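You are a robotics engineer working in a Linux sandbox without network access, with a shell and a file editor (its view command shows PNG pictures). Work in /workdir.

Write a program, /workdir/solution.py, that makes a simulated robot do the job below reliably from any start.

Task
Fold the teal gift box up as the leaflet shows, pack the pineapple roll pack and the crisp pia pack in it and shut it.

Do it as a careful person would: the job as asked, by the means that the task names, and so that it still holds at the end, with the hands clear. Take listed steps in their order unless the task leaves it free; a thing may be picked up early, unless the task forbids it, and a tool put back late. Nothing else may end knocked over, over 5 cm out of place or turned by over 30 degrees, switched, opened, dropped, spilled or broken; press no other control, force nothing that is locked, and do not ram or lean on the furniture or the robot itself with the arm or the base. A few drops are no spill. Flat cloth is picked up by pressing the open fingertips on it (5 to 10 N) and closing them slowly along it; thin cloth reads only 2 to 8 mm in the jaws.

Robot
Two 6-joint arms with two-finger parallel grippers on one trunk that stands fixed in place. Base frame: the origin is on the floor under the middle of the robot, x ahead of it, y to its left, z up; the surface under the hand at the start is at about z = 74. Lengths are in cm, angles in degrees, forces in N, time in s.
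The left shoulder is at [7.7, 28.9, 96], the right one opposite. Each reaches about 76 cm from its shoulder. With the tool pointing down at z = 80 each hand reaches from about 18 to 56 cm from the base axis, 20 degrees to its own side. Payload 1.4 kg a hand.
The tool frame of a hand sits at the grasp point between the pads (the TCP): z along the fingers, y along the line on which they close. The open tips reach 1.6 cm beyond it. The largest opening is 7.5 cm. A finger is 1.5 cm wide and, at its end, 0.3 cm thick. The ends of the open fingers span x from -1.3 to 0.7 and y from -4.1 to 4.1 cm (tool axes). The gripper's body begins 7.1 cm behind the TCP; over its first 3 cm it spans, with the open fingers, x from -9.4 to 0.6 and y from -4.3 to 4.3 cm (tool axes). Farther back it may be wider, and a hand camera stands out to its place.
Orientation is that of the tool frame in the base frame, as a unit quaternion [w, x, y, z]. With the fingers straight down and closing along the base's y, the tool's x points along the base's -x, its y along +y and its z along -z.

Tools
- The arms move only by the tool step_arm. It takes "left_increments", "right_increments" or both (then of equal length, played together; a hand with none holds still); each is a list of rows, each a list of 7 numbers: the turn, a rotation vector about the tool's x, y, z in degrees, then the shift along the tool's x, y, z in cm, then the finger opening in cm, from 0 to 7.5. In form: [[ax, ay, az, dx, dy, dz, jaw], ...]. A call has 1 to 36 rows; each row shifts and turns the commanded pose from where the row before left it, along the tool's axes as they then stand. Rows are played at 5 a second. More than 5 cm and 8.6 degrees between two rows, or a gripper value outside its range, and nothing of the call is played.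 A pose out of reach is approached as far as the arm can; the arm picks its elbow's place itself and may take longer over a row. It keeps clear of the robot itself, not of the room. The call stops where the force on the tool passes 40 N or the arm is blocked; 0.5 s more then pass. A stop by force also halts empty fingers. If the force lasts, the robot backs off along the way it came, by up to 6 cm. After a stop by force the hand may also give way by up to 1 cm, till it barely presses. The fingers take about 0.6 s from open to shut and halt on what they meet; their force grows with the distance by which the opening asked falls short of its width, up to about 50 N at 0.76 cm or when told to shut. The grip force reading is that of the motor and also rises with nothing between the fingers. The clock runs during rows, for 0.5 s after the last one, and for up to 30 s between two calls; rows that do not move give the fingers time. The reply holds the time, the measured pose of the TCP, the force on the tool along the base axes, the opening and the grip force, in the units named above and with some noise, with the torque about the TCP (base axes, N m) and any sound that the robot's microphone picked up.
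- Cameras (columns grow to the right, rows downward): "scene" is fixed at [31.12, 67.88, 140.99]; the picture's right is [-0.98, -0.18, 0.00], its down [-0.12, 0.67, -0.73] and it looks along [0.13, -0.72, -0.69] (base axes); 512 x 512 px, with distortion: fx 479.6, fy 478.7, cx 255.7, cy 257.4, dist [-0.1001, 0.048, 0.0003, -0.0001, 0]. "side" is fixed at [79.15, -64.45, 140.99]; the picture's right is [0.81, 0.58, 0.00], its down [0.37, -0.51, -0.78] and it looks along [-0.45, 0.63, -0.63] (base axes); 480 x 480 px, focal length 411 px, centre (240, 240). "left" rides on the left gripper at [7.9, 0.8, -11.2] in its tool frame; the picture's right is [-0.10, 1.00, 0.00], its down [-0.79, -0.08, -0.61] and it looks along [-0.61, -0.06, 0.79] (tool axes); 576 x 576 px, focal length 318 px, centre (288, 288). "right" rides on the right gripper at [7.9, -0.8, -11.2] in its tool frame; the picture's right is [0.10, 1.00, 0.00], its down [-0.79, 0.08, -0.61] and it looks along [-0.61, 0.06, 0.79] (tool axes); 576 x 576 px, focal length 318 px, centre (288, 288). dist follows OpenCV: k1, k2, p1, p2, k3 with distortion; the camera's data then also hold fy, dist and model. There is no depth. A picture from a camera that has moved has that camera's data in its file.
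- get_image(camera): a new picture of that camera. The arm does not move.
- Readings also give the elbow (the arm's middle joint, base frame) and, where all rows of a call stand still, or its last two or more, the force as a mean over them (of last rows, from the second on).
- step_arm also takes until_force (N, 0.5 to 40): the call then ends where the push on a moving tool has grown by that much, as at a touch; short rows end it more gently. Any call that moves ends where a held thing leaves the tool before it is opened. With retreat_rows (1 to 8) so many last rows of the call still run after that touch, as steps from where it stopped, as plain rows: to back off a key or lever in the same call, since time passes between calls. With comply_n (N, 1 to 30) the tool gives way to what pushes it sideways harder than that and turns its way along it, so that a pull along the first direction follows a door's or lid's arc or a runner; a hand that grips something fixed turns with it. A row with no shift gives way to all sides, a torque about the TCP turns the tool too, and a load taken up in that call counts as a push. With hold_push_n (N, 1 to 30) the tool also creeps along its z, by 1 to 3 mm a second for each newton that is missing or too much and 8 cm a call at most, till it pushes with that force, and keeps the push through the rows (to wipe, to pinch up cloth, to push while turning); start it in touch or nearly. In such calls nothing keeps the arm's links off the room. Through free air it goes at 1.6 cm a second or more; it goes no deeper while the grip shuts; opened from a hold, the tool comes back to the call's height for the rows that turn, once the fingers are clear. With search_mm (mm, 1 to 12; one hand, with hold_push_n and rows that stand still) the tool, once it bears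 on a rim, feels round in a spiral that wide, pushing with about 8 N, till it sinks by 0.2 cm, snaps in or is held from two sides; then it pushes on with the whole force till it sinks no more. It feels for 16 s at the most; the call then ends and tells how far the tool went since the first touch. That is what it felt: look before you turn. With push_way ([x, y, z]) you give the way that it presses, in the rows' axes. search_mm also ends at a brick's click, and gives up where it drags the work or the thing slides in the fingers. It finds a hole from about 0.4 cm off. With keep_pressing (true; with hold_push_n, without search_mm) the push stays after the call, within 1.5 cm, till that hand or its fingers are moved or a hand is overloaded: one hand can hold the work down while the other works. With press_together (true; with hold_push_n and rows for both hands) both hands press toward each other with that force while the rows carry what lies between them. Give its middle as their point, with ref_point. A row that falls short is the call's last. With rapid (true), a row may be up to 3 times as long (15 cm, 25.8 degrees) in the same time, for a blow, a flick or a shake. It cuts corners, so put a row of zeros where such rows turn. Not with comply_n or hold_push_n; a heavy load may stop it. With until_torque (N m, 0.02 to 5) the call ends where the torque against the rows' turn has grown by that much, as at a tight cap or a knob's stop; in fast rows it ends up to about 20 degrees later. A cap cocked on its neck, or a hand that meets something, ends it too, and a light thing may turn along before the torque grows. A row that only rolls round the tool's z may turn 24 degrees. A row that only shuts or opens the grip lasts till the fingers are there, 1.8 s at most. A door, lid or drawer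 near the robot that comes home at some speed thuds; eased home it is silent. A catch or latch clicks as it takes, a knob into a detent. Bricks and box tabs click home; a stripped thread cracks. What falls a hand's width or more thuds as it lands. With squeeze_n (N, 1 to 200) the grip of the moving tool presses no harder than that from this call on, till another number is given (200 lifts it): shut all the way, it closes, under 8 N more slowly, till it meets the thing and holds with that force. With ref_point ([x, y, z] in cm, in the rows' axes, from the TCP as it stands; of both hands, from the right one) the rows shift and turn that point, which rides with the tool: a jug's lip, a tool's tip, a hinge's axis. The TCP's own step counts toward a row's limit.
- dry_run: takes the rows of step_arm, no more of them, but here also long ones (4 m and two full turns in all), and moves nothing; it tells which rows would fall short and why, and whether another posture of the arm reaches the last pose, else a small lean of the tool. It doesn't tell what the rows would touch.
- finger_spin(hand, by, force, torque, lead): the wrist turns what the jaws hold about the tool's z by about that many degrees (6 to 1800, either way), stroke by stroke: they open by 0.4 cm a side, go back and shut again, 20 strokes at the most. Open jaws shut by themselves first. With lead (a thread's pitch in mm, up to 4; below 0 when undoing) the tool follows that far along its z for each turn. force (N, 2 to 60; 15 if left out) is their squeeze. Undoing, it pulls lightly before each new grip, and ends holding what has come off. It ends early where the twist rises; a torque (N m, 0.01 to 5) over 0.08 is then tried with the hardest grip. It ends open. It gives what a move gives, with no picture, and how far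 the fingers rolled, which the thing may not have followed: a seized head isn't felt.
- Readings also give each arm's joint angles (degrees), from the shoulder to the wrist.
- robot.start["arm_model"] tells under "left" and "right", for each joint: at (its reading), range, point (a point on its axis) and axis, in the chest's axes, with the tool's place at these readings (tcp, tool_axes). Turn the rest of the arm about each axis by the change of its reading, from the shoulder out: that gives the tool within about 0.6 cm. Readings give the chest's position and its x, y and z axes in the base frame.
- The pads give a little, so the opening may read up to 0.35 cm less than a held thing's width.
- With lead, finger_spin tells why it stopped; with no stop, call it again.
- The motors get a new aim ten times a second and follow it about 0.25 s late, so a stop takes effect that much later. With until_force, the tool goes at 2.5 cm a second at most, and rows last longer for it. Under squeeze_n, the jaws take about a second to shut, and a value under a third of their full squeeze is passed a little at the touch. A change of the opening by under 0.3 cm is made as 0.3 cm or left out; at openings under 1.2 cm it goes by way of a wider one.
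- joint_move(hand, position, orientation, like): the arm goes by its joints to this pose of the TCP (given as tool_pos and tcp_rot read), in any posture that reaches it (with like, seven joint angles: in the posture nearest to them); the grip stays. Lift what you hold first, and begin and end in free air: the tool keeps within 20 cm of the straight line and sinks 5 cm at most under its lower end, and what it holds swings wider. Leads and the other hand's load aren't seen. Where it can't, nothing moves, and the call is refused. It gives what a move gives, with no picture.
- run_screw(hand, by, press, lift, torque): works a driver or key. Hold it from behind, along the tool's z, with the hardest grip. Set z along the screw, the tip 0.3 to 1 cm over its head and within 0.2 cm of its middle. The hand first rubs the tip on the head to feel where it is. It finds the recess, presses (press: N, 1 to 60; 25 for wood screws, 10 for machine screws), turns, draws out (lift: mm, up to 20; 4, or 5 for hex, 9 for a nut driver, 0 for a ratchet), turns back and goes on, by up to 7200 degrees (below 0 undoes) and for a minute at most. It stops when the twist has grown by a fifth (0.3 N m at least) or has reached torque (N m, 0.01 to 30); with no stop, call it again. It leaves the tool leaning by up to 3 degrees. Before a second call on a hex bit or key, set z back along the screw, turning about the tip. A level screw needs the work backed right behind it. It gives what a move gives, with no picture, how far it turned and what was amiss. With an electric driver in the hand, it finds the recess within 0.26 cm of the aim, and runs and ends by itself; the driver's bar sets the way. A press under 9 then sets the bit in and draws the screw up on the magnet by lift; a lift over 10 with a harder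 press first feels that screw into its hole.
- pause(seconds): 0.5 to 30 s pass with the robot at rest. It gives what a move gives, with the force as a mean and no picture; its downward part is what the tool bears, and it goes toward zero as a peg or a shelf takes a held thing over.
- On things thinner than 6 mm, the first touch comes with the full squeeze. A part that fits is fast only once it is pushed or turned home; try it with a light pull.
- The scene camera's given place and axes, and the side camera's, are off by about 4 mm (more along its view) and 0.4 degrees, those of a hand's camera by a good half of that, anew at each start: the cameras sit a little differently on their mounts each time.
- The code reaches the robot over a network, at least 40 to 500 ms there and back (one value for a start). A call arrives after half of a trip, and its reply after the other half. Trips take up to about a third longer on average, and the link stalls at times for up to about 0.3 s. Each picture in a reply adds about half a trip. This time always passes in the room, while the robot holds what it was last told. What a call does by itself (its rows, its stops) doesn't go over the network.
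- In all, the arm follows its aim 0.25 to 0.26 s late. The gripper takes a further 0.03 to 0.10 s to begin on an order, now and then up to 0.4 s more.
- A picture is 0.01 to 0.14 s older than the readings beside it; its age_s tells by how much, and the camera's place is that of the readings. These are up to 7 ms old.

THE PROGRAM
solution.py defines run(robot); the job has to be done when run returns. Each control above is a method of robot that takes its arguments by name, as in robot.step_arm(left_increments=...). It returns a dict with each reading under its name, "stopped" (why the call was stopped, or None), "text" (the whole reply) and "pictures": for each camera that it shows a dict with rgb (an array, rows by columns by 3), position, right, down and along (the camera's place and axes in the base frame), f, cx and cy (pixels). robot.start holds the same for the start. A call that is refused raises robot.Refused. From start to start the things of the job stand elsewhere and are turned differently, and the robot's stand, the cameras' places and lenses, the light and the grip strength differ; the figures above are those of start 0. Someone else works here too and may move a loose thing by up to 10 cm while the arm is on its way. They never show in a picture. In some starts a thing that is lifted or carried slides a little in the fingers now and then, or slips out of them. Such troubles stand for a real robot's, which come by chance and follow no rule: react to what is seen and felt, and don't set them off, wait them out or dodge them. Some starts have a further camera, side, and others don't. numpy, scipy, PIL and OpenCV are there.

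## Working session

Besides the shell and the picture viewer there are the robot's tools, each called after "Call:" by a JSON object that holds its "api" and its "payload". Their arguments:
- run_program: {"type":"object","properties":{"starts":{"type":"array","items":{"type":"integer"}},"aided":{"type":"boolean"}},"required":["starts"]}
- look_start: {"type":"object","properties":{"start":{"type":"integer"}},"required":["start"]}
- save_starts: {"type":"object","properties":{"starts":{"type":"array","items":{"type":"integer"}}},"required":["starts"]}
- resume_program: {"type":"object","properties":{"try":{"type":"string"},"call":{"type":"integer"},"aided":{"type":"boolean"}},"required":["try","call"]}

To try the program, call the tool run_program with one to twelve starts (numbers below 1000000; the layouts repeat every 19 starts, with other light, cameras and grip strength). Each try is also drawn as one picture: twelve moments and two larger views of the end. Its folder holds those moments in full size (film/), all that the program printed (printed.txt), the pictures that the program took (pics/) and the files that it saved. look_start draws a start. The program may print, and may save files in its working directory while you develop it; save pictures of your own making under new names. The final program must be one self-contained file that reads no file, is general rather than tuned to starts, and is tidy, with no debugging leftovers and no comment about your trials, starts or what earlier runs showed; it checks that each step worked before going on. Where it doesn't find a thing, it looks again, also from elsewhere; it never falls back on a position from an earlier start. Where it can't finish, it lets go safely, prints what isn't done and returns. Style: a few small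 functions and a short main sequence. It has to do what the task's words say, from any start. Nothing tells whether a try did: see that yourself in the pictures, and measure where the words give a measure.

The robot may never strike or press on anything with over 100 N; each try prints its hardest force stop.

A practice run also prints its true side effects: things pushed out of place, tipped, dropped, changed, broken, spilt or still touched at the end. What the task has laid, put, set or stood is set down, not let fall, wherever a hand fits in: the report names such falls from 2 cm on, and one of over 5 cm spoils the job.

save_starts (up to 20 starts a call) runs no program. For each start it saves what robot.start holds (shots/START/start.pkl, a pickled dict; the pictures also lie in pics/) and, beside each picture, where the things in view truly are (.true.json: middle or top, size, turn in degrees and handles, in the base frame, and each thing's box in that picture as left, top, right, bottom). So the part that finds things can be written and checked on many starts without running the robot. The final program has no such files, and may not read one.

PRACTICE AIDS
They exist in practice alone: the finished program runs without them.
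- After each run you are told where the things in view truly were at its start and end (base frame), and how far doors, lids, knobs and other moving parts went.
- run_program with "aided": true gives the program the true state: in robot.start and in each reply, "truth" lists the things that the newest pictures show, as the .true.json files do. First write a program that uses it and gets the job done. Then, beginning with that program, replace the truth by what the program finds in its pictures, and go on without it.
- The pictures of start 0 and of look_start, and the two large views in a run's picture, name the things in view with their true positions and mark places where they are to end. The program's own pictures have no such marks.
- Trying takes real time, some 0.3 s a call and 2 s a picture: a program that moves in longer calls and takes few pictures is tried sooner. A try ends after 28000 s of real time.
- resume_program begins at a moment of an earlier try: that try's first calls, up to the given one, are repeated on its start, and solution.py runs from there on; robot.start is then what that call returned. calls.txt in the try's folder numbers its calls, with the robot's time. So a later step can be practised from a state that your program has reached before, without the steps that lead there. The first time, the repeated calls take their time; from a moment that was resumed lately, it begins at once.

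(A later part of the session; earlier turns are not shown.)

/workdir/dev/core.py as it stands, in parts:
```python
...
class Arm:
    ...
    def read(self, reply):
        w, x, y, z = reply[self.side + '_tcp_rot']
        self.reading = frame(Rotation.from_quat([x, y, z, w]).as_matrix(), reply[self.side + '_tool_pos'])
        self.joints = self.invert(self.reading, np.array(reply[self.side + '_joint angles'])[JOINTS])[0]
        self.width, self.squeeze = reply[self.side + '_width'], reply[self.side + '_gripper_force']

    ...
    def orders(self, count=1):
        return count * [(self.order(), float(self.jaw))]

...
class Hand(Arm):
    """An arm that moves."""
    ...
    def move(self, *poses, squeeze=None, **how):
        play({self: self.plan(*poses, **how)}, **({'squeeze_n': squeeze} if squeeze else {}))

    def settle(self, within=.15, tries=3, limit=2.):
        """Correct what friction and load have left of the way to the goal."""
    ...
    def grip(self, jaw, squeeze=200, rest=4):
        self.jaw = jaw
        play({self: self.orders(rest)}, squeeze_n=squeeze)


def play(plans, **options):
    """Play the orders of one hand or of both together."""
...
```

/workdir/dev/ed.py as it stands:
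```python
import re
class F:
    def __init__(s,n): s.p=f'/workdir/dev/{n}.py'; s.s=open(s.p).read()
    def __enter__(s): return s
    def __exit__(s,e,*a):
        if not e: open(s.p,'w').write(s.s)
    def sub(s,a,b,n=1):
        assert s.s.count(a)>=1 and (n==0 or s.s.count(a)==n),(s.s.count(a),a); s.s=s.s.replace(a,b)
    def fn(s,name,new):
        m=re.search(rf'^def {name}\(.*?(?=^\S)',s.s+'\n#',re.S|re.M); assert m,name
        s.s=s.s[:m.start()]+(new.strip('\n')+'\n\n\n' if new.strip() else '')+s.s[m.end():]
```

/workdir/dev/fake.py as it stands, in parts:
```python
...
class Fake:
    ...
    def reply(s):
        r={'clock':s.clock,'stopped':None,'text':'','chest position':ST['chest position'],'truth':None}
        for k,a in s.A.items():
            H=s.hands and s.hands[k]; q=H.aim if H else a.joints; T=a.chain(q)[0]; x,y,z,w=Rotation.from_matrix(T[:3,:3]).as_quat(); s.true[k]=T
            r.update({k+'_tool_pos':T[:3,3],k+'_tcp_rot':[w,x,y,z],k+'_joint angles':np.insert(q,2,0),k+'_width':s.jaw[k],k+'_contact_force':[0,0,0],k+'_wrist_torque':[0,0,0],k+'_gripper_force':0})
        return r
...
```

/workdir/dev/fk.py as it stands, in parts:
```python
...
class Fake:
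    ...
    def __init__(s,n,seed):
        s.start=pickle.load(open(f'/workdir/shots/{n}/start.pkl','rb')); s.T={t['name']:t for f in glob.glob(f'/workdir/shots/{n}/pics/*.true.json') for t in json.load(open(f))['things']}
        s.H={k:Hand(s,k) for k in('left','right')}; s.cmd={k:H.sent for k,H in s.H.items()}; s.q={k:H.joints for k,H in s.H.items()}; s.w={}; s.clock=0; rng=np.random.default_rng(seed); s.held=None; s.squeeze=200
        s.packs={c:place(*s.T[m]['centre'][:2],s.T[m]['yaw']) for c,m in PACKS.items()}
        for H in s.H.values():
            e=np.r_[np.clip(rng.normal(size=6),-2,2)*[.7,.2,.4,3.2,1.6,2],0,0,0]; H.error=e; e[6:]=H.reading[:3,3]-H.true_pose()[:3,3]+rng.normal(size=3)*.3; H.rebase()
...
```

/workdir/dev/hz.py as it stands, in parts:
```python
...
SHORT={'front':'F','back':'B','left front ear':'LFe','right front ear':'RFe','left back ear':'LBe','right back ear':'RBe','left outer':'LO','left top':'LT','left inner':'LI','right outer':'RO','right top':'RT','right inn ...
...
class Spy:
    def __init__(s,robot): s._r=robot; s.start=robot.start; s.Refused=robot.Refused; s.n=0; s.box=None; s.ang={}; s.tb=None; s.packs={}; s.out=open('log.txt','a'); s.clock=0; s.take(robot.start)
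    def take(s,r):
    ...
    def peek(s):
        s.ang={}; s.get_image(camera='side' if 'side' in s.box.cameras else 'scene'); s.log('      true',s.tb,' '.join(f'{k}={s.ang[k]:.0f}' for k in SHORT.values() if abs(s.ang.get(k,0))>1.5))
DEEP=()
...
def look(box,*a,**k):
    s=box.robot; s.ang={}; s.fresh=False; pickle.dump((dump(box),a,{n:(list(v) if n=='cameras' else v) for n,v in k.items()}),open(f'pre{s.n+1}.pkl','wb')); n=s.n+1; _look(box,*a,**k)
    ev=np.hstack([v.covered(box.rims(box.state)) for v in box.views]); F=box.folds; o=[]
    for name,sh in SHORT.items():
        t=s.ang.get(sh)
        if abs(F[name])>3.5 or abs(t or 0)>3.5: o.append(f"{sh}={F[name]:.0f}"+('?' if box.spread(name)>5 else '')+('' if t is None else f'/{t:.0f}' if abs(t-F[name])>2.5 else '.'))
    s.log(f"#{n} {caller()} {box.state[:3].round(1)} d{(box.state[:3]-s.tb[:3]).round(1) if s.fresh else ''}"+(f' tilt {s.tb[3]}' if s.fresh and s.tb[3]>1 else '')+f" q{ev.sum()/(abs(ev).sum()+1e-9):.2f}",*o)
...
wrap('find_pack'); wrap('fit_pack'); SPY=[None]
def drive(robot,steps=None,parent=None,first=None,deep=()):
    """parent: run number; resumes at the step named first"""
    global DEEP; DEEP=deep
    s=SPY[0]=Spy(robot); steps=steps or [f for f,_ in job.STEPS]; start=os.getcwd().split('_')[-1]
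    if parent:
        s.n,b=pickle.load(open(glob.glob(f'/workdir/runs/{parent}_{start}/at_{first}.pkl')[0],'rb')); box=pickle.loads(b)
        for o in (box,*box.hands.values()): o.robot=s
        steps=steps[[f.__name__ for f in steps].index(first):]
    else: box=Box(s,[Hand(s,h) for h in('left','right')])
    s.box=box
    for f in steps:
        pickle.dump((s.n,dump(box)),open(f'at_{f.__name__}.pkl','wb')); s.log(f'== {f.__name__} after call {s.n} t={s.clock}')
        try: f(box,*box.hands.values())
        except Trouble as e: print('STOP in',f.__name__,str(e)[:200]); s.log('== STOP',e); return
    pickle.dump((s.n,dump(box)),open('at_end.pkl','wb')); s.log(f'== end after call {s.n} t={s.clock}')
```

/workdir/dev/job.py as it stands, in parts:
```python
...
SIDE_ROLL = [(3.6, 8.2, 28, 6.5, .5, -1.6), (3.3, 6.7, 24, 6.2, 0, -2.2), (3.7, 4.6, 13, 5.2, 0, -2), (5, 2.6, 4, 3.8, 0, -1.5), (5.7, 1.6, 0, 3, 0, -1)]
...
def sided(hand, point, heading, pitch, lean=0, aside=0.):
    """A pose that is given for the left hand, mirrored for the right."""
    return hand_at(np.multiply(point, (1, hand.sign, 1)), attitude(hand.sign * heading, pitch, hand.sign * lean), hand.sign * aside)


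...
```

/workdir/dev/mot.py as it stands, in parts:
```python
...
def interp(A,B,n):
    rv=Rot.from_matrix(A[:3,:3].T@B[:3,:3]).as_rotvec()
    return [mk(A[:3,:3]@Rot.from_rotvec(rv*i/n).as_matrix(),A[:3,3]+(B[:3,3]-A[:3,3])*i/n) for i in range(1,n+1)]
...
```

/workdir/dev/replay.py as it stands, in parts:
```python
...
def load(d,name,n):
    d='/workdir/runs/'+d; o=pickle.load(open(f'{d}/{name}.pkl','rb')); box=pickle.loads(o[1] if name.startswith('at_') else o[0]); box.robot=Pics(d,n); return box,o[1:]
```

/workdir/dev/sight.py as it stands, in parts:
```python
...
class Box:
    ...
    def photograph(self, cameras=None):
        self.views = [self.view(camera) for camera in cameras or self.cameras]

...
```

```bash
cd /workdir && grep -n "^def " dev/steps.py; sed -n '/^def side_wall/,$p' dev/steps.py
```

```text
3:def rest_pose(H): return frame(attitude(-H.sign*20,10),(30,H.sign*30,TABLE+21))
4:def withdraw(H):
6:def shift_blank(b,goal):
17:def pry(b,H,edge,out,heading,pitch=15,top=38,F=22):
25:def hold(b,H,point,rotation,force=20,jaw=OPEN,tilt=(0,0)):
28:def release(H,up=7): H.move(UP(.3)@H.goal,UP(up)@H.goal)
29:def crease(length,angle): return .022*length*min(angle,.37*angle+8.2)
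30:def sweep(b,H,hinge,out,width,length,rotation,end,r=None,pre=11):
42:def lid_frame(wall,lid):
45:def back_at(b,w,d,y,pitch=0,lean=55,off=.55): return b.box@hand_at(apply(lid_frame(w,0),(d,y,-off)),attitude(0,pitch,-lean))
46:def back_force(b,w,d,side=0): return b.box[:3,:3]@(turn(EY,-w)@EZ*(crease(16,w)+9*np.cos(np.radians(w)))/(6.1+d)-side*EY)
47:def back_wall1(b):
58:def bulldoze(b,H,goal):
63:def back_wall2(b):
72:def front_wall(b,end=143,y=-2):
85:def ear_grip(wall,H,u=3.5,v=3.2,slant=58):
90:def twist_wall(b,H,wall,start,end=157,squeeze=30,bend=12,first=None,leave=85,dwell=20,**grip):
102:def carry(b,H,wall,goal,slant=53):
109:def lid_grip(H,box,wall,y=5.5,off=0,slant=63):
112:def hold_lid(b,H,wall,force=5,to=88):
116:def free_lid(b,H):
120:def fold_ear(b,H,wall):
128:def nudge_front(b,H):
132:def side_wall(b,H,G):
149:def pack(b,H,name,level,squeeze=4):
158:def tuck_grip(H,box,k=0,lid=1,r=1.5,off=0,slant=50):
161:def hold_tuck(b,H):
165:def free_tuck(b,H):
168:def fold_wing(b,H,dwell=15):
176:def tuck_point(lid,k,y,r=3.2,off=.4): return apply(panel_pose('tuck',{'back':89.5,'lid':lid,'tuck':k}),(23.4+r,y,.15-off))
177:def tuck_force(lid,k):
180:def bend_tuck(b,G,H):
192:def close_lid(b,G,H):
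def side_wall(b,H,G):
    s=H.sign
    def at(y,z,lean,jaw):
        deep=np.interp(z,(1.5,4.6),(1,0))*(y<9)
        return b.box@hand_at((-2.1+.8*deep,s*y,z),attitude(0,np.interp(y,(14,19.5),(36-5*deep,20)),-s*lean),-s*jaw/2)
    def go(way,**k): H.move(*[at(*w[:4]) for w in way],jaw=[w[3] for w in way],push=[(0,-s*w[4],w[5]) for w in way],**k)
    H.move(at(22.3,7,45,0),at(22.3,.9,45,0),jaw=0,squeeze_n=200); H.settle(.2,2)
    H.move(at(21.3,.55,45,0),at(19.6,.55,45,0),at(19,1.2,45,0),step=.7)
    go([(18.6,3,45,0,.3,.5),(17.8,5.2,45,0,.5,.6),(16.2,7.6,42,3,.7,.5),(13.8,9.3,38,6,.8,.2),(11.3,10.3,36,6,.9,0),(8.6,10.6,35,6.5,1,-.4),(6.3,10.3,33,6.5,1,-.7),(4.5,9.5,32,6.5,.8,-1.1)],step=1); b.see('90 %s'%b.err(H))
    G.move(UP(-.1)@lid_grip(G,b.box,90),push=-5*EZ,step=.5); G.settle(.3,1); b.see('square %s'%b.err(G))
    go([(3.6,8.2,28,6.5,.5,-1.6),(3.3,6.7,24,6.2,0,-2.2),(3.7,4.6,13,5.2,0,-2),(5,2.6,4,3.8,0,-1.5),(5.7,1.6,0,3,0,-1)],step=.7); H.settle(.3,1); b.see('250 %s'%b.err(H))
    H.heard=''
    for squeeze in (28,38,50):
        H.move(at(7.8,1.5,0,0),jaw=0,squeeze_n=squeeze,rest=5); w=H.width
        H.move(at(7.9,1.4,-14,0),push=-8*EZ,swing=2.5,rest=3); b.see('squeezed %.2f %.2f'%(w,H.width))
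        if H.heard.count('click')>1: break
    H.move(at(7.9,1.5,0,0),jaw=2.5,rest=2); H.move(UP(8)@H.goal); b.see('free')
def pack(b,H,name,level,squeeze=4):
    s=H.sign; b.see(cam=H.side); t=next(t for t in b.truth if name in t['name']); h=(t['yaw']-s*10+90)%180-90+s*10
    at=lambda z:frame(turn(EZ,h),(*t['centre'][:2],TABLE))@hand_at((-1.4,0,z),attitude(0,31))
    H.move(at(9),at(3.5),jaw=OPEN,squeeze_n=200); H.settle(.2,2); H.move(at(.45),step=1.5); H.settle(.3,1)
    H.grip(0,squeeze,7); w=H.width; f=b.last[H.side+'_gripper_force']; b.snap(H.side)
    put=lambda x,y,z:b.box@hand_at((x-1.4,s*y,z),attitude(0,31))
    H.move(at(3),at(11),put(-3,16,11),put(-3,0,10),put(.2,0,8),step=2.5); H.settle(.2,2); b.see('above %.2f %.2f %s %s'%(w,H.width,f,H.force))
    H.move(put(.2,0,level+1.5),step=1.5); H.move(put(.4,0,level+.4),step=.5,push=-EZ); b.see('down %s'%b.err(H))
    H.grip(6.4); H.move(put(.4,0,7),put(-3,0,11),put(-3,16,13)); withdraw(H); b.look('side'); print([(t['centre'],t['yaw'],t['tilt']) for t in b.truth if 'pack' in t['name']])
def tuck_grip(H,box,k=0,lid=1,r=1.5,off=0,slant=50):
    c,s=np.cos(np.radians(slant)),np.sin(np.radians(slant)); out=H.sign*EY; z,x=-c*EX-s*out,c*out-s*EX
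    return box@panel_pose('tuck',{'back':89,'lid':lid,'tuck':k})@hand_at((23.4+r,H.sign*4.3,.15+off),np.c_[x,np.cross(z,x),z])
def hold_tuck(b,H):
    at=lambda **k:tuck_grip(H,b.box,**k)
    H.move(frame(origin=(-6,H.sign*13,0))@at(r=2),frame(origin=7*H.sign*b.box[:3,1])@at(r=2),jaw=5,squeeze_n=200,slack=2); H.move(at(),step=1.5); H.settle(.3,1)
    H.grip(0,50); H.move(UP(-.1)@at(),push=-4*EZ); b.see('held %.2f %s'%(H.width,b.err(H)))
def free_tuck(b,H):
    H.move(H.goal,rest=2); H.grip(4); H.move(frame(origin=7*H.sign*b.box[:3,1]+2*EZ)@H.goal,frame(origin=(-6,H.sign*14,2))@H.goal,rest_pose(H),slack=3)
WING_WAY=[(8.6,11.1,90,0),(5.6,11.1,90,0),(3.7,10.6,85,5),(2.6,9.3,75,5),(2.4,7.4,65,5),(2.7,5.6,55,5),(3.3,4.7,50,5),(4.15,4.1,45,5)]
def fold_wing(b,H,dwell=15):
    s=H.sign; way=WING_WAY
    def at(x,y,heading,lean): return b.box@hand_at((x,s*y,11.8),attitude(-s*heading,57,s*lean))
    H.move(at(3,17,90,0),at(8.6,15.5,90,0),at(*way[0]),jaw=0,squeeze_n=200); H.settle(.3,1)
    E=np.radians([0,10,35,60,90,120,138,155]); P=[crease(10.7,np.degrees(e))/4*np.array([-np.cos(e),-s*np.sin(e),0]) for e in E]
    H.move(*[at(*w) for w in way[:5]],push=P[:5],step=1); H.settle(.3,1); b.see('wing 90 %s'%b.err(H))
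    H.move(*[at(*w) for w in way[5:]],push=P[5:],step=1); H.settle(.2,2); b.robot.pause(seconds=dwell); b.see('over %s'%b.err(H))
    H.move(*[at(*w) for w in way[6:3:-1]],at(-.5,8,70,5),at(-1,15,80,0),step=1); b.see('out')
def tuck_point(lid,k,y,r=3.2,off=.4): return apply(panel_pose('tuck',{'back':89.5,'lid':lid,'tuck':k}),(23.4+r,y,.15-off))
def tuck_force(lid,k):
    p=tuck_point(lid,k,0); J=np.degrees(np.array([tuck_point(lid+1,k,0)-p,tuck_point(lid,k+1,0)-p]))
    return np.linalg.pinv(J)@(crease(14.4,max(lid,0))-4*np.sin(np.radians(lid+9)),crease(13.4,k))
def bend_tuck(b,G,H):
    s=H.sign; rot=attitude(-s*72,54,s*17); box=b.box; r=3.3
    at=lambda lid,k,off=.2,jaw=2.7:box@hand_at(tuck_point(lid,k,s*2.4,r,off),rot,s*jaw/2)
    normal=lambda a:box[:3,:3]@turn(EY,-a)@-EX
    force=lambda lid,k:crease(13.4,k+15)/r*normal(lid+k)
    _=lambda lid,off=.4,y=2.5:box@hand_at(apply(panel_pose('lid',{'back':90,'lid':lid}),(17.5,-s*y,.15-off)),attitude(s*89,56,s*np.interp(lid,(10,60),(16,10))))
    H.move(frame(origin=(-3,s*17,3))@at(0,85),slack=3)
    G.move(*[frame(origin=(-1.2*k/85,0,-.1))@tuck_grip(G,box,k,-2) for k in np.linspace(10,84,8)],push=-3*EZ,slack=2); G.settle(.3,1); b.see('bent %s'%b.err(G)); box=b.box
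    H.move(frame(origin=(0,s*7,3))@at(-1,84,.2,4.5),at(-1,84,2.2,4.5),jaw=4.5,squeeze_n=200); H.settle(.2,2)
    H.move(at(-1,86,.2,4.5),step=.7); H.move(at(-1,90,.2,4.5),at(-1,94,.2),jaw=[4.5,2.7],push=force(0,90),step=.5); b.see('touch %s'%b.err(H))
    G.move(G.goal,jaw=1.2,rest=3)
    G.move(UP(.4)@G.goal@frame(origin=(0,0,-5)),frame(origin=-s*8*box[:3,1]+3*EZ)@G.goal@frame(origin=(0,0,-5)),slack=7); b.see('let go %s'%b.err(H)); box=b.box
def close_lid(b,G,H):
    s=H.sign; rot=attitude(-s*76,56,s*19); r=3.5
    at=lambda lid,k,off=.2,jaw=2.7:b.box@hand_at(tuck_point(lid,k,s*.3,r,off),rot,s*jaw/2)
    normal=lambda a:b.box[:3,:3]@turn(EY,-a)@-EX
    force=lambda lid,k:crease(10,k)/r*normal(lid+k)
    back=lambda lid,off=.4,y=.3:b.box@hand_at(apply(panel_pose('lid',{'back':90.5,'lid':lid}),(19,-s*y,.15-off)),attitude(s*89,58,s*np.interp(lid,(10,60),(14,11))))
    press=lambda lid:(crease(25,lid)+2)/7*normal(lid)
    way=[(0,96),(3,104)]; H.move(*[at(*w) for w in way],push=[force(*w) for w in way],step=.8); H.settle(.2,1)
    G.move(UP(3)@back(7,0,17),back(0,1.8,11),back(0,1.6),jaw=0,slack=6); G.settle(.2,1); b.see('behind %s %s'%(b.err(H),b.err(G)))
    G.move(back(5),step=.5,push=press(5))
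    for way in [(9,107),(14,108)],[(20,109),(26,110)],[(32,111),(38,112)],[(43,113),(48,114)],[(52,114),(56,114)],[(60,114),(64,113)]:
        play({H:sum((H.plan(at(*w),push=force(*w),step=9,rest=1) for w in way),[]),G:sum((G.plan(back(w[0]),push=press(w[0]),step=9,rest=1) for w in way),[])})
        G.settle(.3,1); H.settle(.3,1); b.see('%s %s %s'%(way[-1],b.err(H),b.err(G)))
    G.move(back(72),push=press(72),step=.5); G.settle(.3,1); b.see('72 %s'%b.err(G),snap=True)
    H.move(at(64,112,1.2),at(64,112,2.5),UP(7)@at(64,112,2.5),step=.7); b.see('released'); withdraw(H)
    G.move(back(80),back(90),push=[-6*EZ,-9*EZ],step=.5); G.settle(.2,2); b.robot.pause(seconds=10); b.see('pressed %s'%b.err(G),snap=True)
    G.move(back(90,1),back(90,8)); withdraw(G); b.see('end',snap=True); b.robot.pause(seconds=20); b.see('later')
```

```bash
cd /workdir && cat > /tmp/e.py <<'EOF'
from ed import F
with F('core') as f:
    f.sub("""    def __init__(self, robot, side):
        super().__init__(robot.start, side)
        self.robot, self.heard = robot, ''
""","""    def __init__(self, robot, side, other=None):
        super().__init__(robot.start, side)
        self.robot, self.heard = robot, ''
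        self.other = other or Hand(robot, 'right' if side == 'left' else 'left', self)
""")
    f.sub("""            if reply['stopped']:
                hand.sent = hand.reading
        if lost:
""","""            if reply['stopped']:
                hand.sent = hand.reading
        if reply['stopped'] and hand.other not in plans:
            hand.other.read(reply)
            hand.other.sent = hand.other.reading
            play({hand.other: hand.other.orders()})
        if lost:
""")
    f.sub("""        self.error[8] += np.clip(height - self.tip()[2], -.4, .4)
""","""        total = np.clip(self.levelled + height - self.tip()[2], -.35, .35)
        self.error[8] += total - self.levelled
        self.levelled = total
""")
    f.sub("""        self.error = np.zeros(9)
""","""        self.error, self.levelled = np.zeros(9), 0.
""")
with F('hz') as f:
    f.sub("else: box=Box(s,[Hand(s,h) for h in('left','right')])","else: L=Hand(s,'left'); box=Box(s,[L,L.other])")
    f.sub("        steps=steps[[","        L,R=box.hands.values(); L.other,R.other=R,L\n        for H in L,R: H.__dict__.setdefault('levelled',0.)\n        steps=steps[[")
EOF
dev/py /tmp/e.py; dev/ll 095 14 382 430; ls runs/095_start14/pics | tail -20
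```

```text
383 hold_lid:365 R at [7.3 -13.9 11.7] err [0.2 0.1 0.2] w 6.02/0 F [-6 0 0] gap 0.5
384 hold_lid:366 R at [7.7 -5.4 11.5] err [0.1 0.1 0.1] w 6.02/0 F [-5 -1 0] gap 0.6
385 hold_lid:368 R at [7.7 -5.4 11.5] err [0.1 0.1 0.1] w 0.21/56 F [-4 0 0] gap 0.6
386 lean_lid:357 R at [7.8 -5.4 11.2] err [0.1 0.1 0] w 0.21/56 F [-5 -1 5] gap 3.6
#387 lean_lid:359 [40.7 0.3 5.3] d[-0.6 0.3 0.3] q0.85 F=90 B=81 LFe=81 RFe=80/84 LBe=83/88 RBe=84/88 LI=15 RI=14 LW=13.
391 roll_side:430 L at [-2.3 22.4 0.9] err [-0.2 0 0] w 0.00/43 F [0 0 2] gap 0.4
392 roll_side:432 L at [-2.2 19.1 0.9] err [-0.2 0.1 -0.3] w 0.00/43 F [2 4 -2] gap 0.7
393 follow:427 L at [-2.1 7.1 7.8] err [0 -0.2 0.1] w 6.55/0 F [-3 4 2] gap 0.5
#394 roll_side:434 [40.8 0.1 5.2] d[-0.5 0.2 0.2] q0.86 F=90/87 B=80 LFe=81/90 RFe=80 LBe=83/90 RBe=85/88 LO=92 LT=28?/13 LI=26?/41 RI=14 LW=13.
398 lean_lid:357 R at [6 -5.4 11.5] err [0.2 0.1 0.1] w 0.21/56 F [5 -1 6] gap 2.7
#399 lean_lid:359 [40.7 0 5.2] d[-0.7 0.1 0.2] q0.86 F=90/87 B=89 LFe=81/90 RFe=80 LBe=83/90 RBe=85/88 LO=92 LT=27/13 LI=25/41 RI=14 LW=13.
403 follow:427 L at [-1.1 6.6 2.1] err [0.3 -0.5 0.5] w 3.02/0 F [-2 2 1] gap 1.3
404 roll_side:437 L at [-1.2 6.8 1.8] err [0.2 -0.4 0.2] w 3.02/1 F [0 -1 4] gap 3.1
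405 roll_side:440 L at [-0.9 7.7 1.8] err [0.4 0 0.3] w 1.12/22 F [2 -3 0] gap 0.5
406 roll_side:441 L at [-1.3 7.5 1.5] err [0.1 -0.4 0.1] w 1.54/30 F [-4 7 9] gap 3.7
407 roll_side:440 L at [-0.8 7.6 1.6] err [0.5 -0.2 0.1] w 0.84/32 F [3 -3 -2] gap 0.5
408 roll_side:441 L at [-1.2 7.2 1.4] err [0.1 -0.7 0] w 1.46/35 F [-3 8 9] gap 3.7
409 roll_side:440 L at [-0.8 7.7 1.6] err [0.5 -0.1 0.1] w 0.84/48 F [3 -4 -1] gap 0.5
410 roll_side:441 L at [-1.2 6.7 1.6] err [0.2 -1.2 0.2] w 1.22/56 F [-5 12 11] gap 4.1
411 roll_side:444 L at [-1.3 7.6 1.4] err [0 -0.3 -0.1] w 2.53/0 F [2 -3 -2] gap 0.7
412 withdraw:51 L at [-4.1 27.4 20] err [0.2 0 0] w 0.00/43 F [-3 -1 -3] gap 0.1
413 let_slip:374 R at [6.2 -5.5 11.7] err [0.3 0 0.3] w 0.21/56 F [2 -1 1] gap 0.4
414 let_slip:375 R at [6.2 -5.4 11.7] err [0.3 0.1 0.3] w 4.54/0 F [3 -2 0] gap 0.3
415 let_slip:376 R at [6.2 -14.2 12.7] err [0.3 -0.1 0.3] w 4.54/0 F [-6 2 1] gap 0.3
416 withdraw:51 R at [-8.9 -26 20.2] err [0.2 0.3 0.2] w 0.00/43 F [3 0 1] gap 1.0
#417 roll_side:447 [40.7 -0.1 4.6] d[-0.7 0.2 0.6] q0.84 F=90 B=87 LFe=90?/84 RFe=80/84 LBe=90? RBe=85/88 LO=56/52 LT=79?/38 LI=107?/75 RI=14 LW=13.
== STOP could not latch the left side
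428_left.json
428_left.png
429_side.json
429_side.png
431_scene.json
431_scene.png
432_right.json
432_right.png
433_left.json
433_left.png
434_side.json
434_side.png
450_scene.json
450_scene.png
451_right.json
451_right.png
452_left.json
452_left.png
453_side.json
453_side.png
```

```bash
cd /workdir && cat > /tmp/e.py <<'EOF'
from ed import F
with F('hz') as f:
    f.sub("first=None,deep=()):","first=None,deep=(),at=None):")
    f.sub("""        s.n,b=pickle.load(open(glob.glob(f'/workdir/runs/{parent}_{start}/at_{first}.pkl')[0],'rb')); box=pickle.loads(b)
""","""        d=f'/workdir/runs/{parent}_{start}/'
        s.n,b=(at-1,pickle.load(open(d+f'pre{at}.pkl','rb'))[0]) if at else pickle.load(open(d+f'at_{first}.pkl','rb')); box=pickle.loads(b)
""")
    f.sub("        steps=steps[[f.__name__ for f in steps].index(first):]","        names=[f.__name__ for f in steps]; steps=steps[names.index(first) if first in names else 0:]")
    f.sub("' '.join(f'{k}={s.ang[k]:.0f}' for k in SHORT.values() if abs(s.ang.get(k,0))>1.5))","' '.join(f'{k}={s.ang[k]:.0f}' for k in SHORT.values() if k in s.ang and abs(s.ang[k]-s.shown.get(k,0))>1)); s.shown.update({k:v for k,v in s.ang.items() if abs(v-s.shown.get(k,0))>1})")
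    f.sub("s.box=None; s.ang={};","s.box=None; s.ang={}; s.shown={};")
EOF
dev/py /tmp/e.py
cat > solution.py <<'EOF'
import sys; sys.path.insert(0,'/workdir/dev')
import hz
from job import *
def exp(box,hand,helper):
    def at(y, z, lean, jaw=0, *_):
        deep = np.interp(z, (1.5, 4.6), (1, 0)) * (y < 9)
        return box.pose @ sided(hand, (-2.1 + .8 * deep, y, z), 0, np.interp(y, (14, 19.5), (36 - 5 * deep, 20)), -lean, -jaw / 2)
    def follow(way, step):
        hand.move(*[at(*stop) for stop in way], jaw=[stop[3] for stop in way], push=[(0, -hand.sign * stop[4], stop[5]) for stop in way], step=step)
    box.look({'back':90})
    for w in SIDE_ROLL: follow([w], .7)
    hand.settle(.3,1)
    box.photograph(['left','scene'])
    hand.move(at(7.8, 1.5, 0), jaw=0, squeeze=28, rest=5)
    hand.move(at(7.8, 1.5, 0), jaw=0, squeeze=28, rest=5)
    box.photograph(['left','scene'])
    hand.move(at(7.9, 1.4, -14), push=-8 * EZ, swing=2.5, rest=3)
    box.photograph(['left','scene'])
def run(robot): hz.drive(robot,[exp],'095',at=399,deep=('exp','follow'))
EOF
python3 - <<'EOF'
from PIL import Image
im=[Image.open(f'/workdir/runs/095_start14/pics/{n}.png').resize((480,480)) for n in ('431_scene','433_left','434_side')]
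o=Image.new('RGB',(1440,480))
for i,m in enumerate(im): o.paste(m,(480*i,0))
o.save('/tmp/a.png')
EOF
```

```text
(no output)
```

Call:
{"api": "resume_program", "payload": {"try": "095_start14", "call": 398, "aided": true}}

```text
start 14: the program ran to its end; ended at 648 s after 28 calls; force stops 0; side effects: gift mailer lid is still touched; gift mailer right dust is still touched; gift mailer left side is still touched; gift mailer left inner is still touched; picture: runs/096_start14/film.png
truly, at the start (base frame, cm): teal gift box middle [43.9, 5.6, 74.1], turned -108.0 degrees; pineapple roll pack middle [61.5, 30.3, 74.9], turned -22.0 degrees; teal gift box inside top [44.3, 5.5, 74.3], turned -108.0 degrees; crisp pia pack middle [43.2, -22.9, 74.9], turned 22.0 degrees; teal gift box right front ear middle [32.2, -1.7, 74.1], turned to -0.0 degrees (shut 90.0, open 0.0); teal gift box right inner wall middle [38.2, -11.6, 74.1], turned to 0.0 degrees (shut 90.0, open 0.0); teal gift box right wall top middle [39.3, -8.4, 74.1], turned to 0.0 degrees (shut 90.0, open 0.0); teal gift box right outer wall middle [40.3, -5.2, 74.1], turned to -0.0 degrees (shut 90.0, open 0.0); teal gift box front wall middle [35.4, 8.4, 74.1], turned to 0.0 degrees (shut 90.0, open 0.0); teal gift box right back ear middle [49.0, -7.2, 74.1], turned to 0.0 degrees (shut 90.0, open 0.0); teal gift box back wall middle [52.4, 2.8, 74.1], turned to -0.0 degrees (shut 90.0, open 0.0); teal gift box left front ear middle [38.8, 18.5, 74.1], turned to -0.0 degrees (shut 90.0, open 0.0); teal gift box right lid wing middle [57.9, -8.9, 74.1], turned to 0.0 degrees (shut 90.0, open 0.0); teal gift box left outer wall middle [47.5, 16.5, 74.1], turned to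 -0.0 degrees (shut 90.0, open 0.0); teal gift box left inner wall middle [49.5, 22.9, 74.1], turned to 0.0 degrees (shut 90.0, open 0.0); teal gift box lid middle [60.8, 0.1, 74.1], turned to -0.0 degrees (shut 90.0, open 0.0)
truly, at the end (base frame, cm): teal gift box middle [41.6, -0.6, 74.2], turned -84.0 degrees; pineapple roll pack middle [38.0, 39.4, 74.9], turned 0.0 degrees; teal gift box inside top [42.0, -0.5, 74.3], turned -84.0 degrees; crisp pia pack middle [38.1, -40.0, 74.9], turned 0.0 degrees; teal gift box left outer wall middle [40.8, 7.7, 77.2], turned to 90.4 degrees (shut 90.0, open 0.0); teal gift box left inner wall middle [40.9, 7.1, 77.5], turned to 114.8 degrees (shut 90.0, open 0.0); teal gift box left front ear middle [37.4, 7.1, 77.2], turned to 90.0 degrees (shut 90.0, open 0.0); teal gift box right lid wing middle [48.6, -9.4, 86.1], turned to -0.4 degrees (shut 90.0, open 0.0); teal gift box left wall top middle [40.8, 7.4, 80.4], turned to 65.0 degrees (shut 90.0, open 0.0); teal gift box lid middle [47.6, 0.0, 86.0], turned to 2.3 degrees (shut 90.0, open 0.0); teal gift box front wall middle [35.6, -1.2, 77.2], turned to 86.8 degrees (shut 90.0, open 0.0); teal gift box tuck flap middle [47.6, 0.0, 94.4], turned to -1.0 degrees (shut 90.0, open 0.0); teal gift box right back ear middle [45.8, -8.2, 77.1], turned to 88.4 degrees (shut 90.0, open 0.0); teal gift box back wall middle [47.6, 0.0, 77.2], turned to 88.3 degrees (shut 90.0, open 0.0); teal gift box left lid wing middle [46.2, 9.3, 86.1], turned to 12.3 degrees (shut 90.0, open 0.0); teal gift box right front ear middle [39.0, -9.1, 77.2], turned to 83.7 degrees (shut 90.0, open 0.0)
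truly, parts that move: teal gift box right front ear turns from 90 (shut) to 0 (open) degrees: -0 at the start, -25.5 to 157.3 on the way, 83.7 at the end; teal gift box right inner wall turns from 90 (shut) to 0 (open) degrees: 0 at the start, 0 to 36.3 on the way, 12.7 at the end; teal gift box right wall top turns from 90 (shut) to 0 (open) degrees: 0 at the start, 0 to 8.7 on the way, 0.5 at the end; teal gift box right outer wall turns from 90 (shut) to 0 (open) degrees: -0 at the start, -0.1 to 3.9 on the way, 0.2 at the end; teal gift box front wall turns from 90 (shut) to 0 (open) degrees: 0 at the start, 0 to 147.3 on the way, 86.8 at the end; teal gift box right back ear turns from 90 (shut) to 0 (open) degrees: 0 at the start, -24.5 to 165.3 on the way, 88.4 at the end; teal gift box back wall turns from 90 (shut) to 0 (open) degrees: -0 at the start, -0 to 147.2 on the way, 88.3 at the end; teal gift box left front ear turns from 90 (shut) to 0 (open) degrees: -0 at the start, -26 to 153.6 on the way, 90 at the end
```

```bash
cd /workdir && dev/ll 096 14 399 440; ls runs/096_start14/pics | grep png | tail -12 | tr '\n' ' '; cat > dev/sh.py <<'EOF'
import sys,glob
from PIL import Image
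d=glob.glob(f'/workdir/runs/{sys.argv[1]}_start{sys.argv[2]}')[0]; n=sys.argv[3:]; S=480 if len(n)<4 else 400; C=min(len(n),4 if len(n)!=6 else 3)
o=Image.new('RGB',(S*C,S*((len(n)-1)//C+1)))
for i,k in enumerate(n):
    k,*crop=k.split(':'); m=Image.open(glob.glob(f'{d}/pics/{int(k):03d}_*.png')[0])
    if crop: x,y,r=map(int,crop); m=m.crop((x-r,y-r,x+r,y+r))
    o.paste(m.resize((S,S),Image.LANCZOS),(S*(i%C),S*(i//C)))
o.save('/tmp/a.png')
EOF
```

```text
#399 exp:10 [40.7 0 5.4] d[-0.7 0.1 0.4] q0.86 F=90/87 B=89 LFe=82/90 RFe=80 LBe=83/90 RBe=85/88 LO=92 LT=27/13 LI=26/41 RI=14 LW=13.
403 follow:9 L at [-2.1 6.6 6.7] err [0 0.1 0.1] w 6.55/0 F [-3 4 3] gap 1.2
 true [41.4 -0.1 5 0] F=87 B=88 LFe=90 LBe=90 RBe=88 LO=90 LT=20 LI=52 lid=2 LW=12
405 follow:9 L at [-2.1 6.3 5.4] err [0 0.2 -0.1] w 6.16/0 F [-3 4 2] gap 1.6
 true [41.4 -0.1 5 0] LT=23 LI=71
407 follow:9 L at [-1.8 5.8 4.4] err [0.3 -0.4 0.4] w 5.17/0 F [-2 3 1] gap 2.0
 true [41.4 -0.1 5 0] LT=21 LI=93
409 follow:9 L at [-1.4 6.4 2.8] err [0.2 -0.4 0.4] w 3.76/0 F [-2 3 2] gap 1.5
 true [41.4 -0.1 5 0] LO=88 LT=19 LI=122
411 follow:9 L at [-1.1 6.6 2] err [0.3 -0.5 0.4] w 3.10/0 F [-2 2 2] gap 1.3
 true [41.4 -0.1 5 0] LO=90 LT=18 LI=135
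413 exp:12 L at [-1 6.9 1.9] err [0.3 -0.2 0.3] w 3.10/1 F [0 -1 2] gap 2.9
 true [41.4 -0.1 5 0] 
417 exp:14 L at [-0.9 7.7 1.8] err [0.4 0 0.3] w 1.18/23 F [0 -2 1] gap 0.4
 true [41.4 -0.1 5 0] LT=50 LI=126
419 exp:15 L at [-0.9 7.8 1.8] err [0.4 0.1 0.3] w 0.86/25 F [1 0 0] gap 0.2
 true [41.4 -0.1 5 0] LT=58 LI=121
423 exp:17 L at [-1.2 7.4 1.4] err [0.1 -0.5 0] w 1.50/32 F [-5 8 10] gap 3.7
 true [41.6 -0.5 6 0] LT=65 LI=115
== end after call 426 t=646.8
459_side.png 461_side.png 463_side.png 464_left.png 465_scene.png 467_side.png 469_side.png 470_left.png 471_scene.png 473_side.png 474_left.png 475_scene.png 
```

```bash
cd /workdir && python3 dev/sh.py 096 14 464 470 465:200:270:70 457:260:250:60 461:260:250:60 469:260:250:60
```

```text
(no output)
```

View /tmp/a.png

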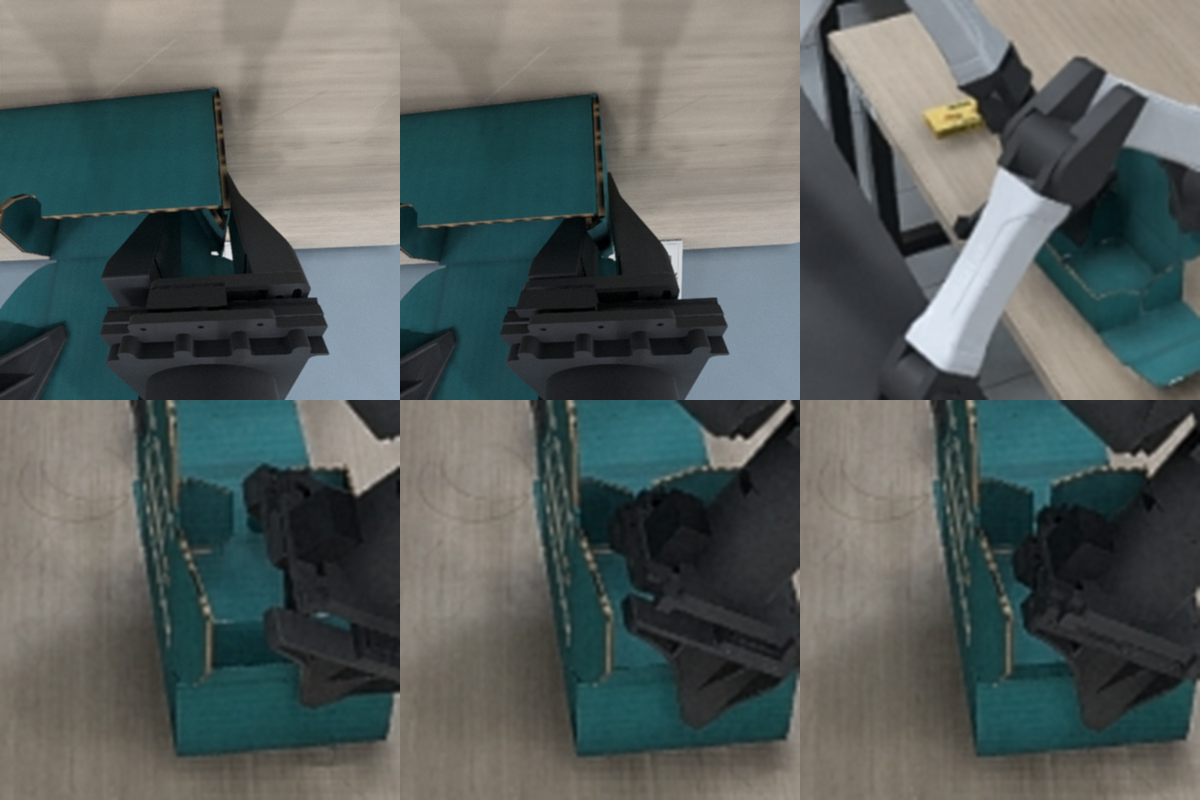

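```bash
cd /workdir && for r in 063 066 067 068 071 072 073 074; do echo "-- $r"; cat runs/${r}_*/printed.txt 2>/dev/null | grep -E "[LR]T=" | cut -c1-200 | sed -E 's/ +/ /g' | head -9; done
```

```text
-- 063
#170 under [-0.01 -0.58 -0.37] ([42.5, 0.9, 74.1], 1.0, 0) B=89 RFe=81 LBe=-2 RBe=86 RT=4 RI=25 LW=4
#172 45 [-0.09 0.03 -0.04] ([42.5, 0.9, 74.2], 0.0, 0) B=89 RFe=81 LBe=-2 RBe=86 RO=48 RT=7 RI=27 LW=5
#174 90 [-0.11 -0.19 0. ] ([42.5, 0.9, 74.1], 0.0, 0) F=77 B=89 RFe=91 LBe=-2 RBe=90 RO=90 RT=15 RI=41 LW=4
#176 180 [-0.07 -0.05 0.05] ([42.5, 0.9, 74.1], 0.0, 0) F=77 B=89 RFe=93 LBe=-2 RBe=90 RO=90 RT=43 RI=47 LW=4
#178 225 [-0.03 0.17 0.41] ([42.5, 1.0, 74.1], 0.0, 0) F=77 B=89 RFe=94 LBe=-2 RBe=90 RO=90 RT=53 RI=76 lid=2 LW=5
#180 265 [-0.01 0.25 1.15] ([42.5, 1.0, 74.1], 0.0, 0) F=78 B=89 RFe=90 LBe=-2 RBe=90 RO=90 RT=45 RI=110 lid=2 LW=5
#182 squeezed 1.84 ([42.5, 1.0, 74.1], 0.0, 0) F=78 B=89 RFe=90 LBe=-2 RBe=90 RO=90 RT=45 RI=110 lid=2 LW=5
#184 opened ([42.5, 1.0, 74.1], 0.0, 0) F=79 B=89 RFe=89 LBe=-2 RBe=90 RO=89 RT=44 RI=107 lid=2 LW=5
#186 free ([41.7, 0.9, 74.2], 1.0, 0) F=78 B=83 RFe=81 LBe=-2 RBe=86 RO=50 RT=26 RI=61 lid=7 LW=4
-- 066
#168 under [ 0.06 -0.72 -0.45] ([41.1, 1.9, 74.1], 8.0, 0) B=88 RFe=83 LBe=-2 RBe=85 RT=4 RI=23 lid=3 LW=4
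#170 45 [-0.1 -0.03 -0.03] ([41.1, 1.9, 74.1], 8.0, 0) B=87 RFe=83 LBe=-2 RBe=85 RO=45 RT=9 RI=31 lid=3 LW=4
#172 90 [-0.03 -0.35 -0.04] ([41.1, 1.9, 74.1], 8.0, 0) F=85 B=87 RFe=90 LBe=-2 RBe=90 RO=90 RT=15 RI=40 lid=3 LW=4
#174 180 [-0.02 -0.13 -0.03] ([41.1, 1.9, 74.1], 8.0, 0) F=85 B=87 RFe=90 LBe=-2 RBe=90 RO=90 RT=47 RI=45 lid=3 LW=4
#176 225 [0.06 0.18 0.12] ([41.1, 1.9, 74.1], 8.0, 0) F=85 B=87 RFe=90 LBe=-2 RBe=90 RO=90 RT=84 RI=48 lid=3 LW=5
#178 265 [0.04 0.28 0.79] ([41.1, 1.9, 74.1], 8.0, 0) F=86 B=87 RFe=89 LBe=-2 RBe=89 RO=89 RT=97 RI=64 lid=3 LW=5
#180 squeezed 1.67 ([41.1, 1.9, 74.1], 8.0, 0) F=86 B=87 RFe=89 LBe=-2 RBe=89 RO=89 RT=97 RI=64 lid=3 LW=5
#182 opened ([41.1, 1.9, 74.1], 8.0, 0) F=86 B=87 RFe=89 LBe=-2 RBe=89 RO=89 RT=97 RI=57 lid=3 LW=5
#184 free ([40.9, 1.8, 74.1], 8.0, 0) F=86 B=85 RFe=83 LBe=-2 RBe=85 RO=50 RT=55 RI=33 lid=5 LW=4
-- 067
#168 90 [-0.18 -0.48 -0.28] ([41.1, 1.9, 74.1], 8.0, 0) F=85 B=87 RFe=90 LBe=-2 RBe=90 RO=90 RT=15 RI=40 lid=3 LW=4
#170 180 [-0.15 -0.3 -0.16] ([41.1, 1.9, 74.1], 8.0, 0) F=85 B=87 RFe=90 LBe=-2 RBe=90 RO=90 RT=46 RI=44 lid=3 LW=4
#172 210 [-0.1 0.26 0.17] ([41.1, 1.9, 74.1], 8.0, 0) F=85 B=87 RFe=90 LBe=-2 RBe=90 RO=90 RT=64 RI=47 lid=3 LW=4
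#174 240 [-0.07 0.21 0.34] ([41.1, 1.9, 74.1], 8.0, 0) F=85 B=87 RFe=90 LBe=-2 RBe=90 RO=90 RT=91 RI=48 lid=3 LW=5
#176 262 [-0.04 0.22 0.16] ([41.1, 1.9, 74.1], 8.0, 0) F=86 B=87 RFe=90 LBe=-2 RBe=90 RO=90 RT=96 RI=64 lid=3 LW=4
#178 squeezed 1.59 ([41.1, 1.9, 74.2], 8.0, 0) F=86 B=87 RFe=90 LBe=-2 RBe=90 RO=90 RT=96 RI=65 lid=3 LW=4
#180 pressed 1.59 ([41.1, 1.9, 74.1], 8.0, 0) F=86 B=87 RFe=90 LBe=-2 RBe=90 RO=90 RT=96 RI=65 lid=3 LW=4
#182 opened ([41.1, 1.9, 74.1], 8.0, 0) F=86 B=87 RFe=89 LBe=-2 RBe=89 RO=89 RT=97 RI=64 lid=3 LW=4
#184 free ([41.0, 1.8, 74.2], 8.0, 0) F=86 B=86 RFe=83 LBe=-2 RBe=85 RO=51 RT=56 RI=36 lid=5 LW=4
-- 068
#182 ([41.1, 1.9, 74.1], 8.0, 0) F=86 B=87 RFe=89 LBe=-2 RBe=89 RO=89 RT=97 RI=64 lid=3 LW=4
#185 deep [ 0.2 -0.09 0. ] ([41.2, 1.9, 74.1], 8.0, 0) F=86 B=87 RFe=89 LBe=-2 RBe=90 RO=89 RT=98 RI=58 lid=3 LW=4
#187 10 N 2.35 [0.13 0.15 0.07] ([41.2, 1.9, 74.1], 8.0, 0) F=86 B=87 RFe=89 LBe=-2 RBe=90 RO=89 RT=91 RI=72 lid=3 LW=4
#189 18 N 2.24 [0.12 0.15 0.09] ([41.2, 1.9, 74.1], 8.0, 0) F=86 B=87 RFe=90 LBe=-2 RBe=90 RO=90 RT=87 RI=77 lid=3 LW=4
#191 28 N 0.89 [ 0.13 -0.33 0.11] ([41.2, 1.9, 74.1], 8.0, 0) F=86 B=87 RFe=90 LBe=-2 RBe=90 RO=90 RT=71 RI=109 lid=3 LW=4
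#195 opened ([41.2, 1.9, 74.2], 8.0, 0) F=86 B=87 RFe=90 LBe=-2 RBe=90 RO=90 RT=70 RI=109 lid=3 LW=4
#197 free ([41.2, 1.9, 74.1], 8.0, 0) F=86 B=87 RFe=90 LBe=-2 RBe=90 RO=90 RT=70 RI=109 lid=3 LW=4
-- 071
#191 ([41.2, 1.9, 74.1], 8.0, 0) F=86 B=87 RFe=90 LBe=-2 RO=90 RT=71 RI=109 lid=3 LW=4
#193 -6 28 0.97 ([41.2, 1.9, 74.1], 8.0, 0) F=86 B=87 RFe=90 LBe=-2 RO=90 RT=75 RI=105 lid=3 LW=4
#195 -12 28 1.38 ([41.2, 2.0, 74.2], 8.0, 0) F=86 B=87 RFe=90 LBe=-2 RO=90 RT=82 RI=99 lid=4 LW=5
#197 -12 50 1.35 ([41.2, 2.0, 74.2], 8.0, 0) F=86 B=87 RFe=90 LBe=-2 RO=90 RT=81 RI=99 lid=4 LW=5
#199 0 50 0.86 ([41.2, 2.0, 74.1], 7.0, 0) F=87 B=87 RFe=90 LBe=-2 RO=90 RT=81 RI=100 lid=3 LW=5
#201 8 50 0.95 ([41.1, 1.8, 74.2], 7.0, 1) F=87 B=87 RFe=90 LBe=-2 RO=90 RT=80 RI=100 lid=4 LW=4
#203 opened ([41.0, 1.7, 74.2], 8.0, 1) F=88 B=88 RFe=90 LBe=-2 RO=90 RT=80 RI=99 lid=3 LW=4
#207 pushed [-0.31 -1.43 0.1 ] ([40.6, 0.8, 74.2], 8.0, 0) F=88 B=88 RFe=90 LBe=-2 RO=90 RT=81 RI=99 lid=2 LW=2
#209 free ([40.7, 1.1, 74.2], 8.0, 0) F=88 B=88 RFe=90 LBe=-2 RO=90 RT=81 RI=98 lid=2 LW=4
-- 072
-- 073
#197 90 [ 0.62 5.03 -1.18] ([42.5, -0.9, 74.2], 5.0, 0) B=75 LFe=84 RFe=83 LBe=86 RBe=85 LO=54 LT=10 LI=29 lid=14 LW=28 RW=2
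#200 250 [1.09 2.89 2.34] ([42.9, -1.2, 74.2], 4.0, 0) F=84 B=74 LFe=162 LBe=108 RBe=85 LO=95 LT=29 LI=2 lid=17 LW=150 RW=2
#203 squeezed 0.00 0.00 ([42.8, -1.0, 74.1], 4.0, 0) F=84 B=75 LFe=153 LBe=106 RBe=85 LO=94 LT=40 LI=13 lid=16 LW=151 RW=2
#206 squeezed 0.00 0.00 ([42.4, -0.3, 74.1], 4.0, 0) F=84 B=75 LFe=150 LBe=106 RBe=85 LO=94 LT=42 LI=14 lid=16 LW=147 RW=2
#209 squeezed 0.00 0.00 ([42.2, 0.0, 74.1], 4.0, 0) F=84 B=75 LFe=149 LBe=106 RBe=85 LO=94 LT=42 LI=17 lid=16 LW=142 RW=2
#212 free ([40.8, 1.2, 74.2], 5.0, 0) F=84 B=73 LFe=114 LBe=98 RBe=85 LO=92 LT=42 LI=24 lid=16 LW=131
#220 held 0.54 [ 0.56 -0.01 0.27] ([40.4, 1.2, 74.2], 6.0, 0) B=73 LFe=92 RFe=82 LBe=86 RBe=85 LO=53 LT=21 LI=11 lid=16 LW=172
#229 90 [-0.13 -0.26 -0.32] ([40.4, 1.1, 74.1], 6.0, 0) F=83 RFe=97 LBe=86 RBe=93 LI=11 RO=91 RT=15 RI=42 lid=15 LW=172
#232 250 [-0.02 0.19 1.49] ([40.4, 1.1, 74.1], 6.0, 0) F=83 B=75 RFe=95 LBe=86 RBe=93 LI=11 RO=91 RT=34 RI=108 lid=15 LW=172
-- 074
#195 90 [-0.13 0.08 -0.18] ([41.1, 2.0, 74.1], 8.0, 0) F=85 B=78 LFe=91 LBe=91 RBe=85 LO=90 LT=16 LI=39 lid=3 LW=13 RW=4
#197 square [ 0.03 -0.12 -0.25] ([41.0, 2.0, 74.2], 8.0, 0) F=85 B=87 LFe=90 LBe=90 RBe=85 LO=90 LT=17 LI=39 lid=2 LW=13 RW=3
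#200 250 [ 0.29 -0.03 0.11] ([41.1, 1.9, 74.1], 8.0, 0) F=86 B=87 LFe=90 LBe=90 RBe=85 LO=90 LT=98 LI=57 lid=2 LW=13 RW=3
#203 squeezed 1.97 1.54 ([41.3, 1.6, 74.1], 8.0, 0) F=86 B=87 LFe=90 LBe=90 RBe=85 LO=90 LT=81 LI=99 lid=3 LW=13 RW=2
#206 free ([41.4, 1.7, 74.2], 7.0, 1) F=88 B=88 LFe=90 LBe=90 RBe=85 LO=90 LT=82 LI=97 lid=2 LW=13
#212 held 0.22 [-0.13 0.22 0.11] ([41.4, 1.8, 74.2], 6.0, 0) B=89 LFe=90 RFe=83 LBe=90 RBe=85 LO=90 LT=82 LI=97 LW=4
#220 90 [-0.15 -0.23 -0.21] ([41.4, 1.9, 74.4], 6.0, 2) F=88 RFe=90 LBe=90 RBe=90 LT=82 RO=90 RT=17 RI=42 lid=2 LW=4
#222 square [ 0.02 -0.02 0.1 ] ([41.4, 1.9, 74.2], 6.0, 0) F=88 RFe=90 LBe=90 RBe=90 LT=82 RO=90 RT=16 RI=41 LW=4
#225 250 [ 0.2 -0.01 0.14] ([41.5, 1.9, 74.1], 6.0, 0) F=88 B=89 RFe=90 LBe=90 RBe=90 LT=82 RO=89 RT=98 RI=57 lid=2 LW=4
```

```bash
cd /workdir && cat > /tmp/e.py <<'EOF'
from ed import F
import re
with F('job') as f:
    a=f.s.index('SIDE_RISE = ['); b=f.s.index('LATCHED = ')
    f.s=f.s[:a]+'''SIDE_RISE = [  # y, z, lean, opening, inward force, upward force
    (17.2, 3.3, 45, 0, .8, .5), (15.8, 5.6, 45, 0, .6, .6), (13.8, 7.5, 42, 3.5, .7, .5), (11.4, 8.8, 42, 6, .8, .2),
    (8.6, 9.3, 42, 6.5, 1, -.2), (6.25, 9.05, 42, 6.5, 1.2, -.8)]
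SIDE_ROLL = [(5.1, 8.3, 38, 6, 1.1, -1.6), (4.25, 7.1, 28, 5.6, .4, -2), (3.8, 5.4, 18, 5.3, -.3, -2.2), (4.15, 3.35, 8, 4.65, 0, -2),
             (4.85, 2.15, 3, 3.9, 0, -1.5), (5.7, 1.6, 0, 3, 0, -1)]
'''+f.s[b:]
    f.sub("at(19.6, .55, 45), at(19, 1.2, 45), step=.7)","at(19.6, .55, 45), at(18.6, 1.4, 45), step=.7)")
    f.sub("hand.side + ' top': 30, hand.side + ' inner': 25})","hand.side + ' top': 10, hand.side + ' inner': 32})")
    f.sub("""        if hand.heard.count('click') > 1:
            break
    hand.move(at(7.9, 1.5, 0), jaw=2.5, rest=2)
""","""        hand.grip(3, rest=2)
        hand.move(at(7.5, 1.5, 0))
        if hand.heard.count('click') > 1:
            break
""")
    f.sub("""        hand.move(*[at(*stop) for stop in way], jaw=[stop[3] for stop in way], push=[(0, -hand.sign * stop[4], stop[5]) for stop in way], step=step)
""","""        for way in [[w] for w in way]: hand.move(*[at(*stop) for stop in way], jaw=[stop[3] for stop in way], push=[(0, -hand.sign * stop[4], stop[5]) for stop in way], step=step)
""")
EOF
dev/py /tmp/e.py; sed -i "s/s.H={k:Hand(s,k) for k in('left','right')}/L=Hand(s,'left'); s.H=dict(left=L,right=L.other)/" dev/fk.py; dev/py dev/fk.py 0 1 2 3 4 5 | grep -v '{}$'
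cat > solution.py <<'EOF'
import sys; sys.path.insert(0,'/workdir/dev')
import hz
def run(robot): hz.drive(robot,None,'095','fold_sides',deep=('roll_side','follow'))
EOF
```

```text
(no output)
```

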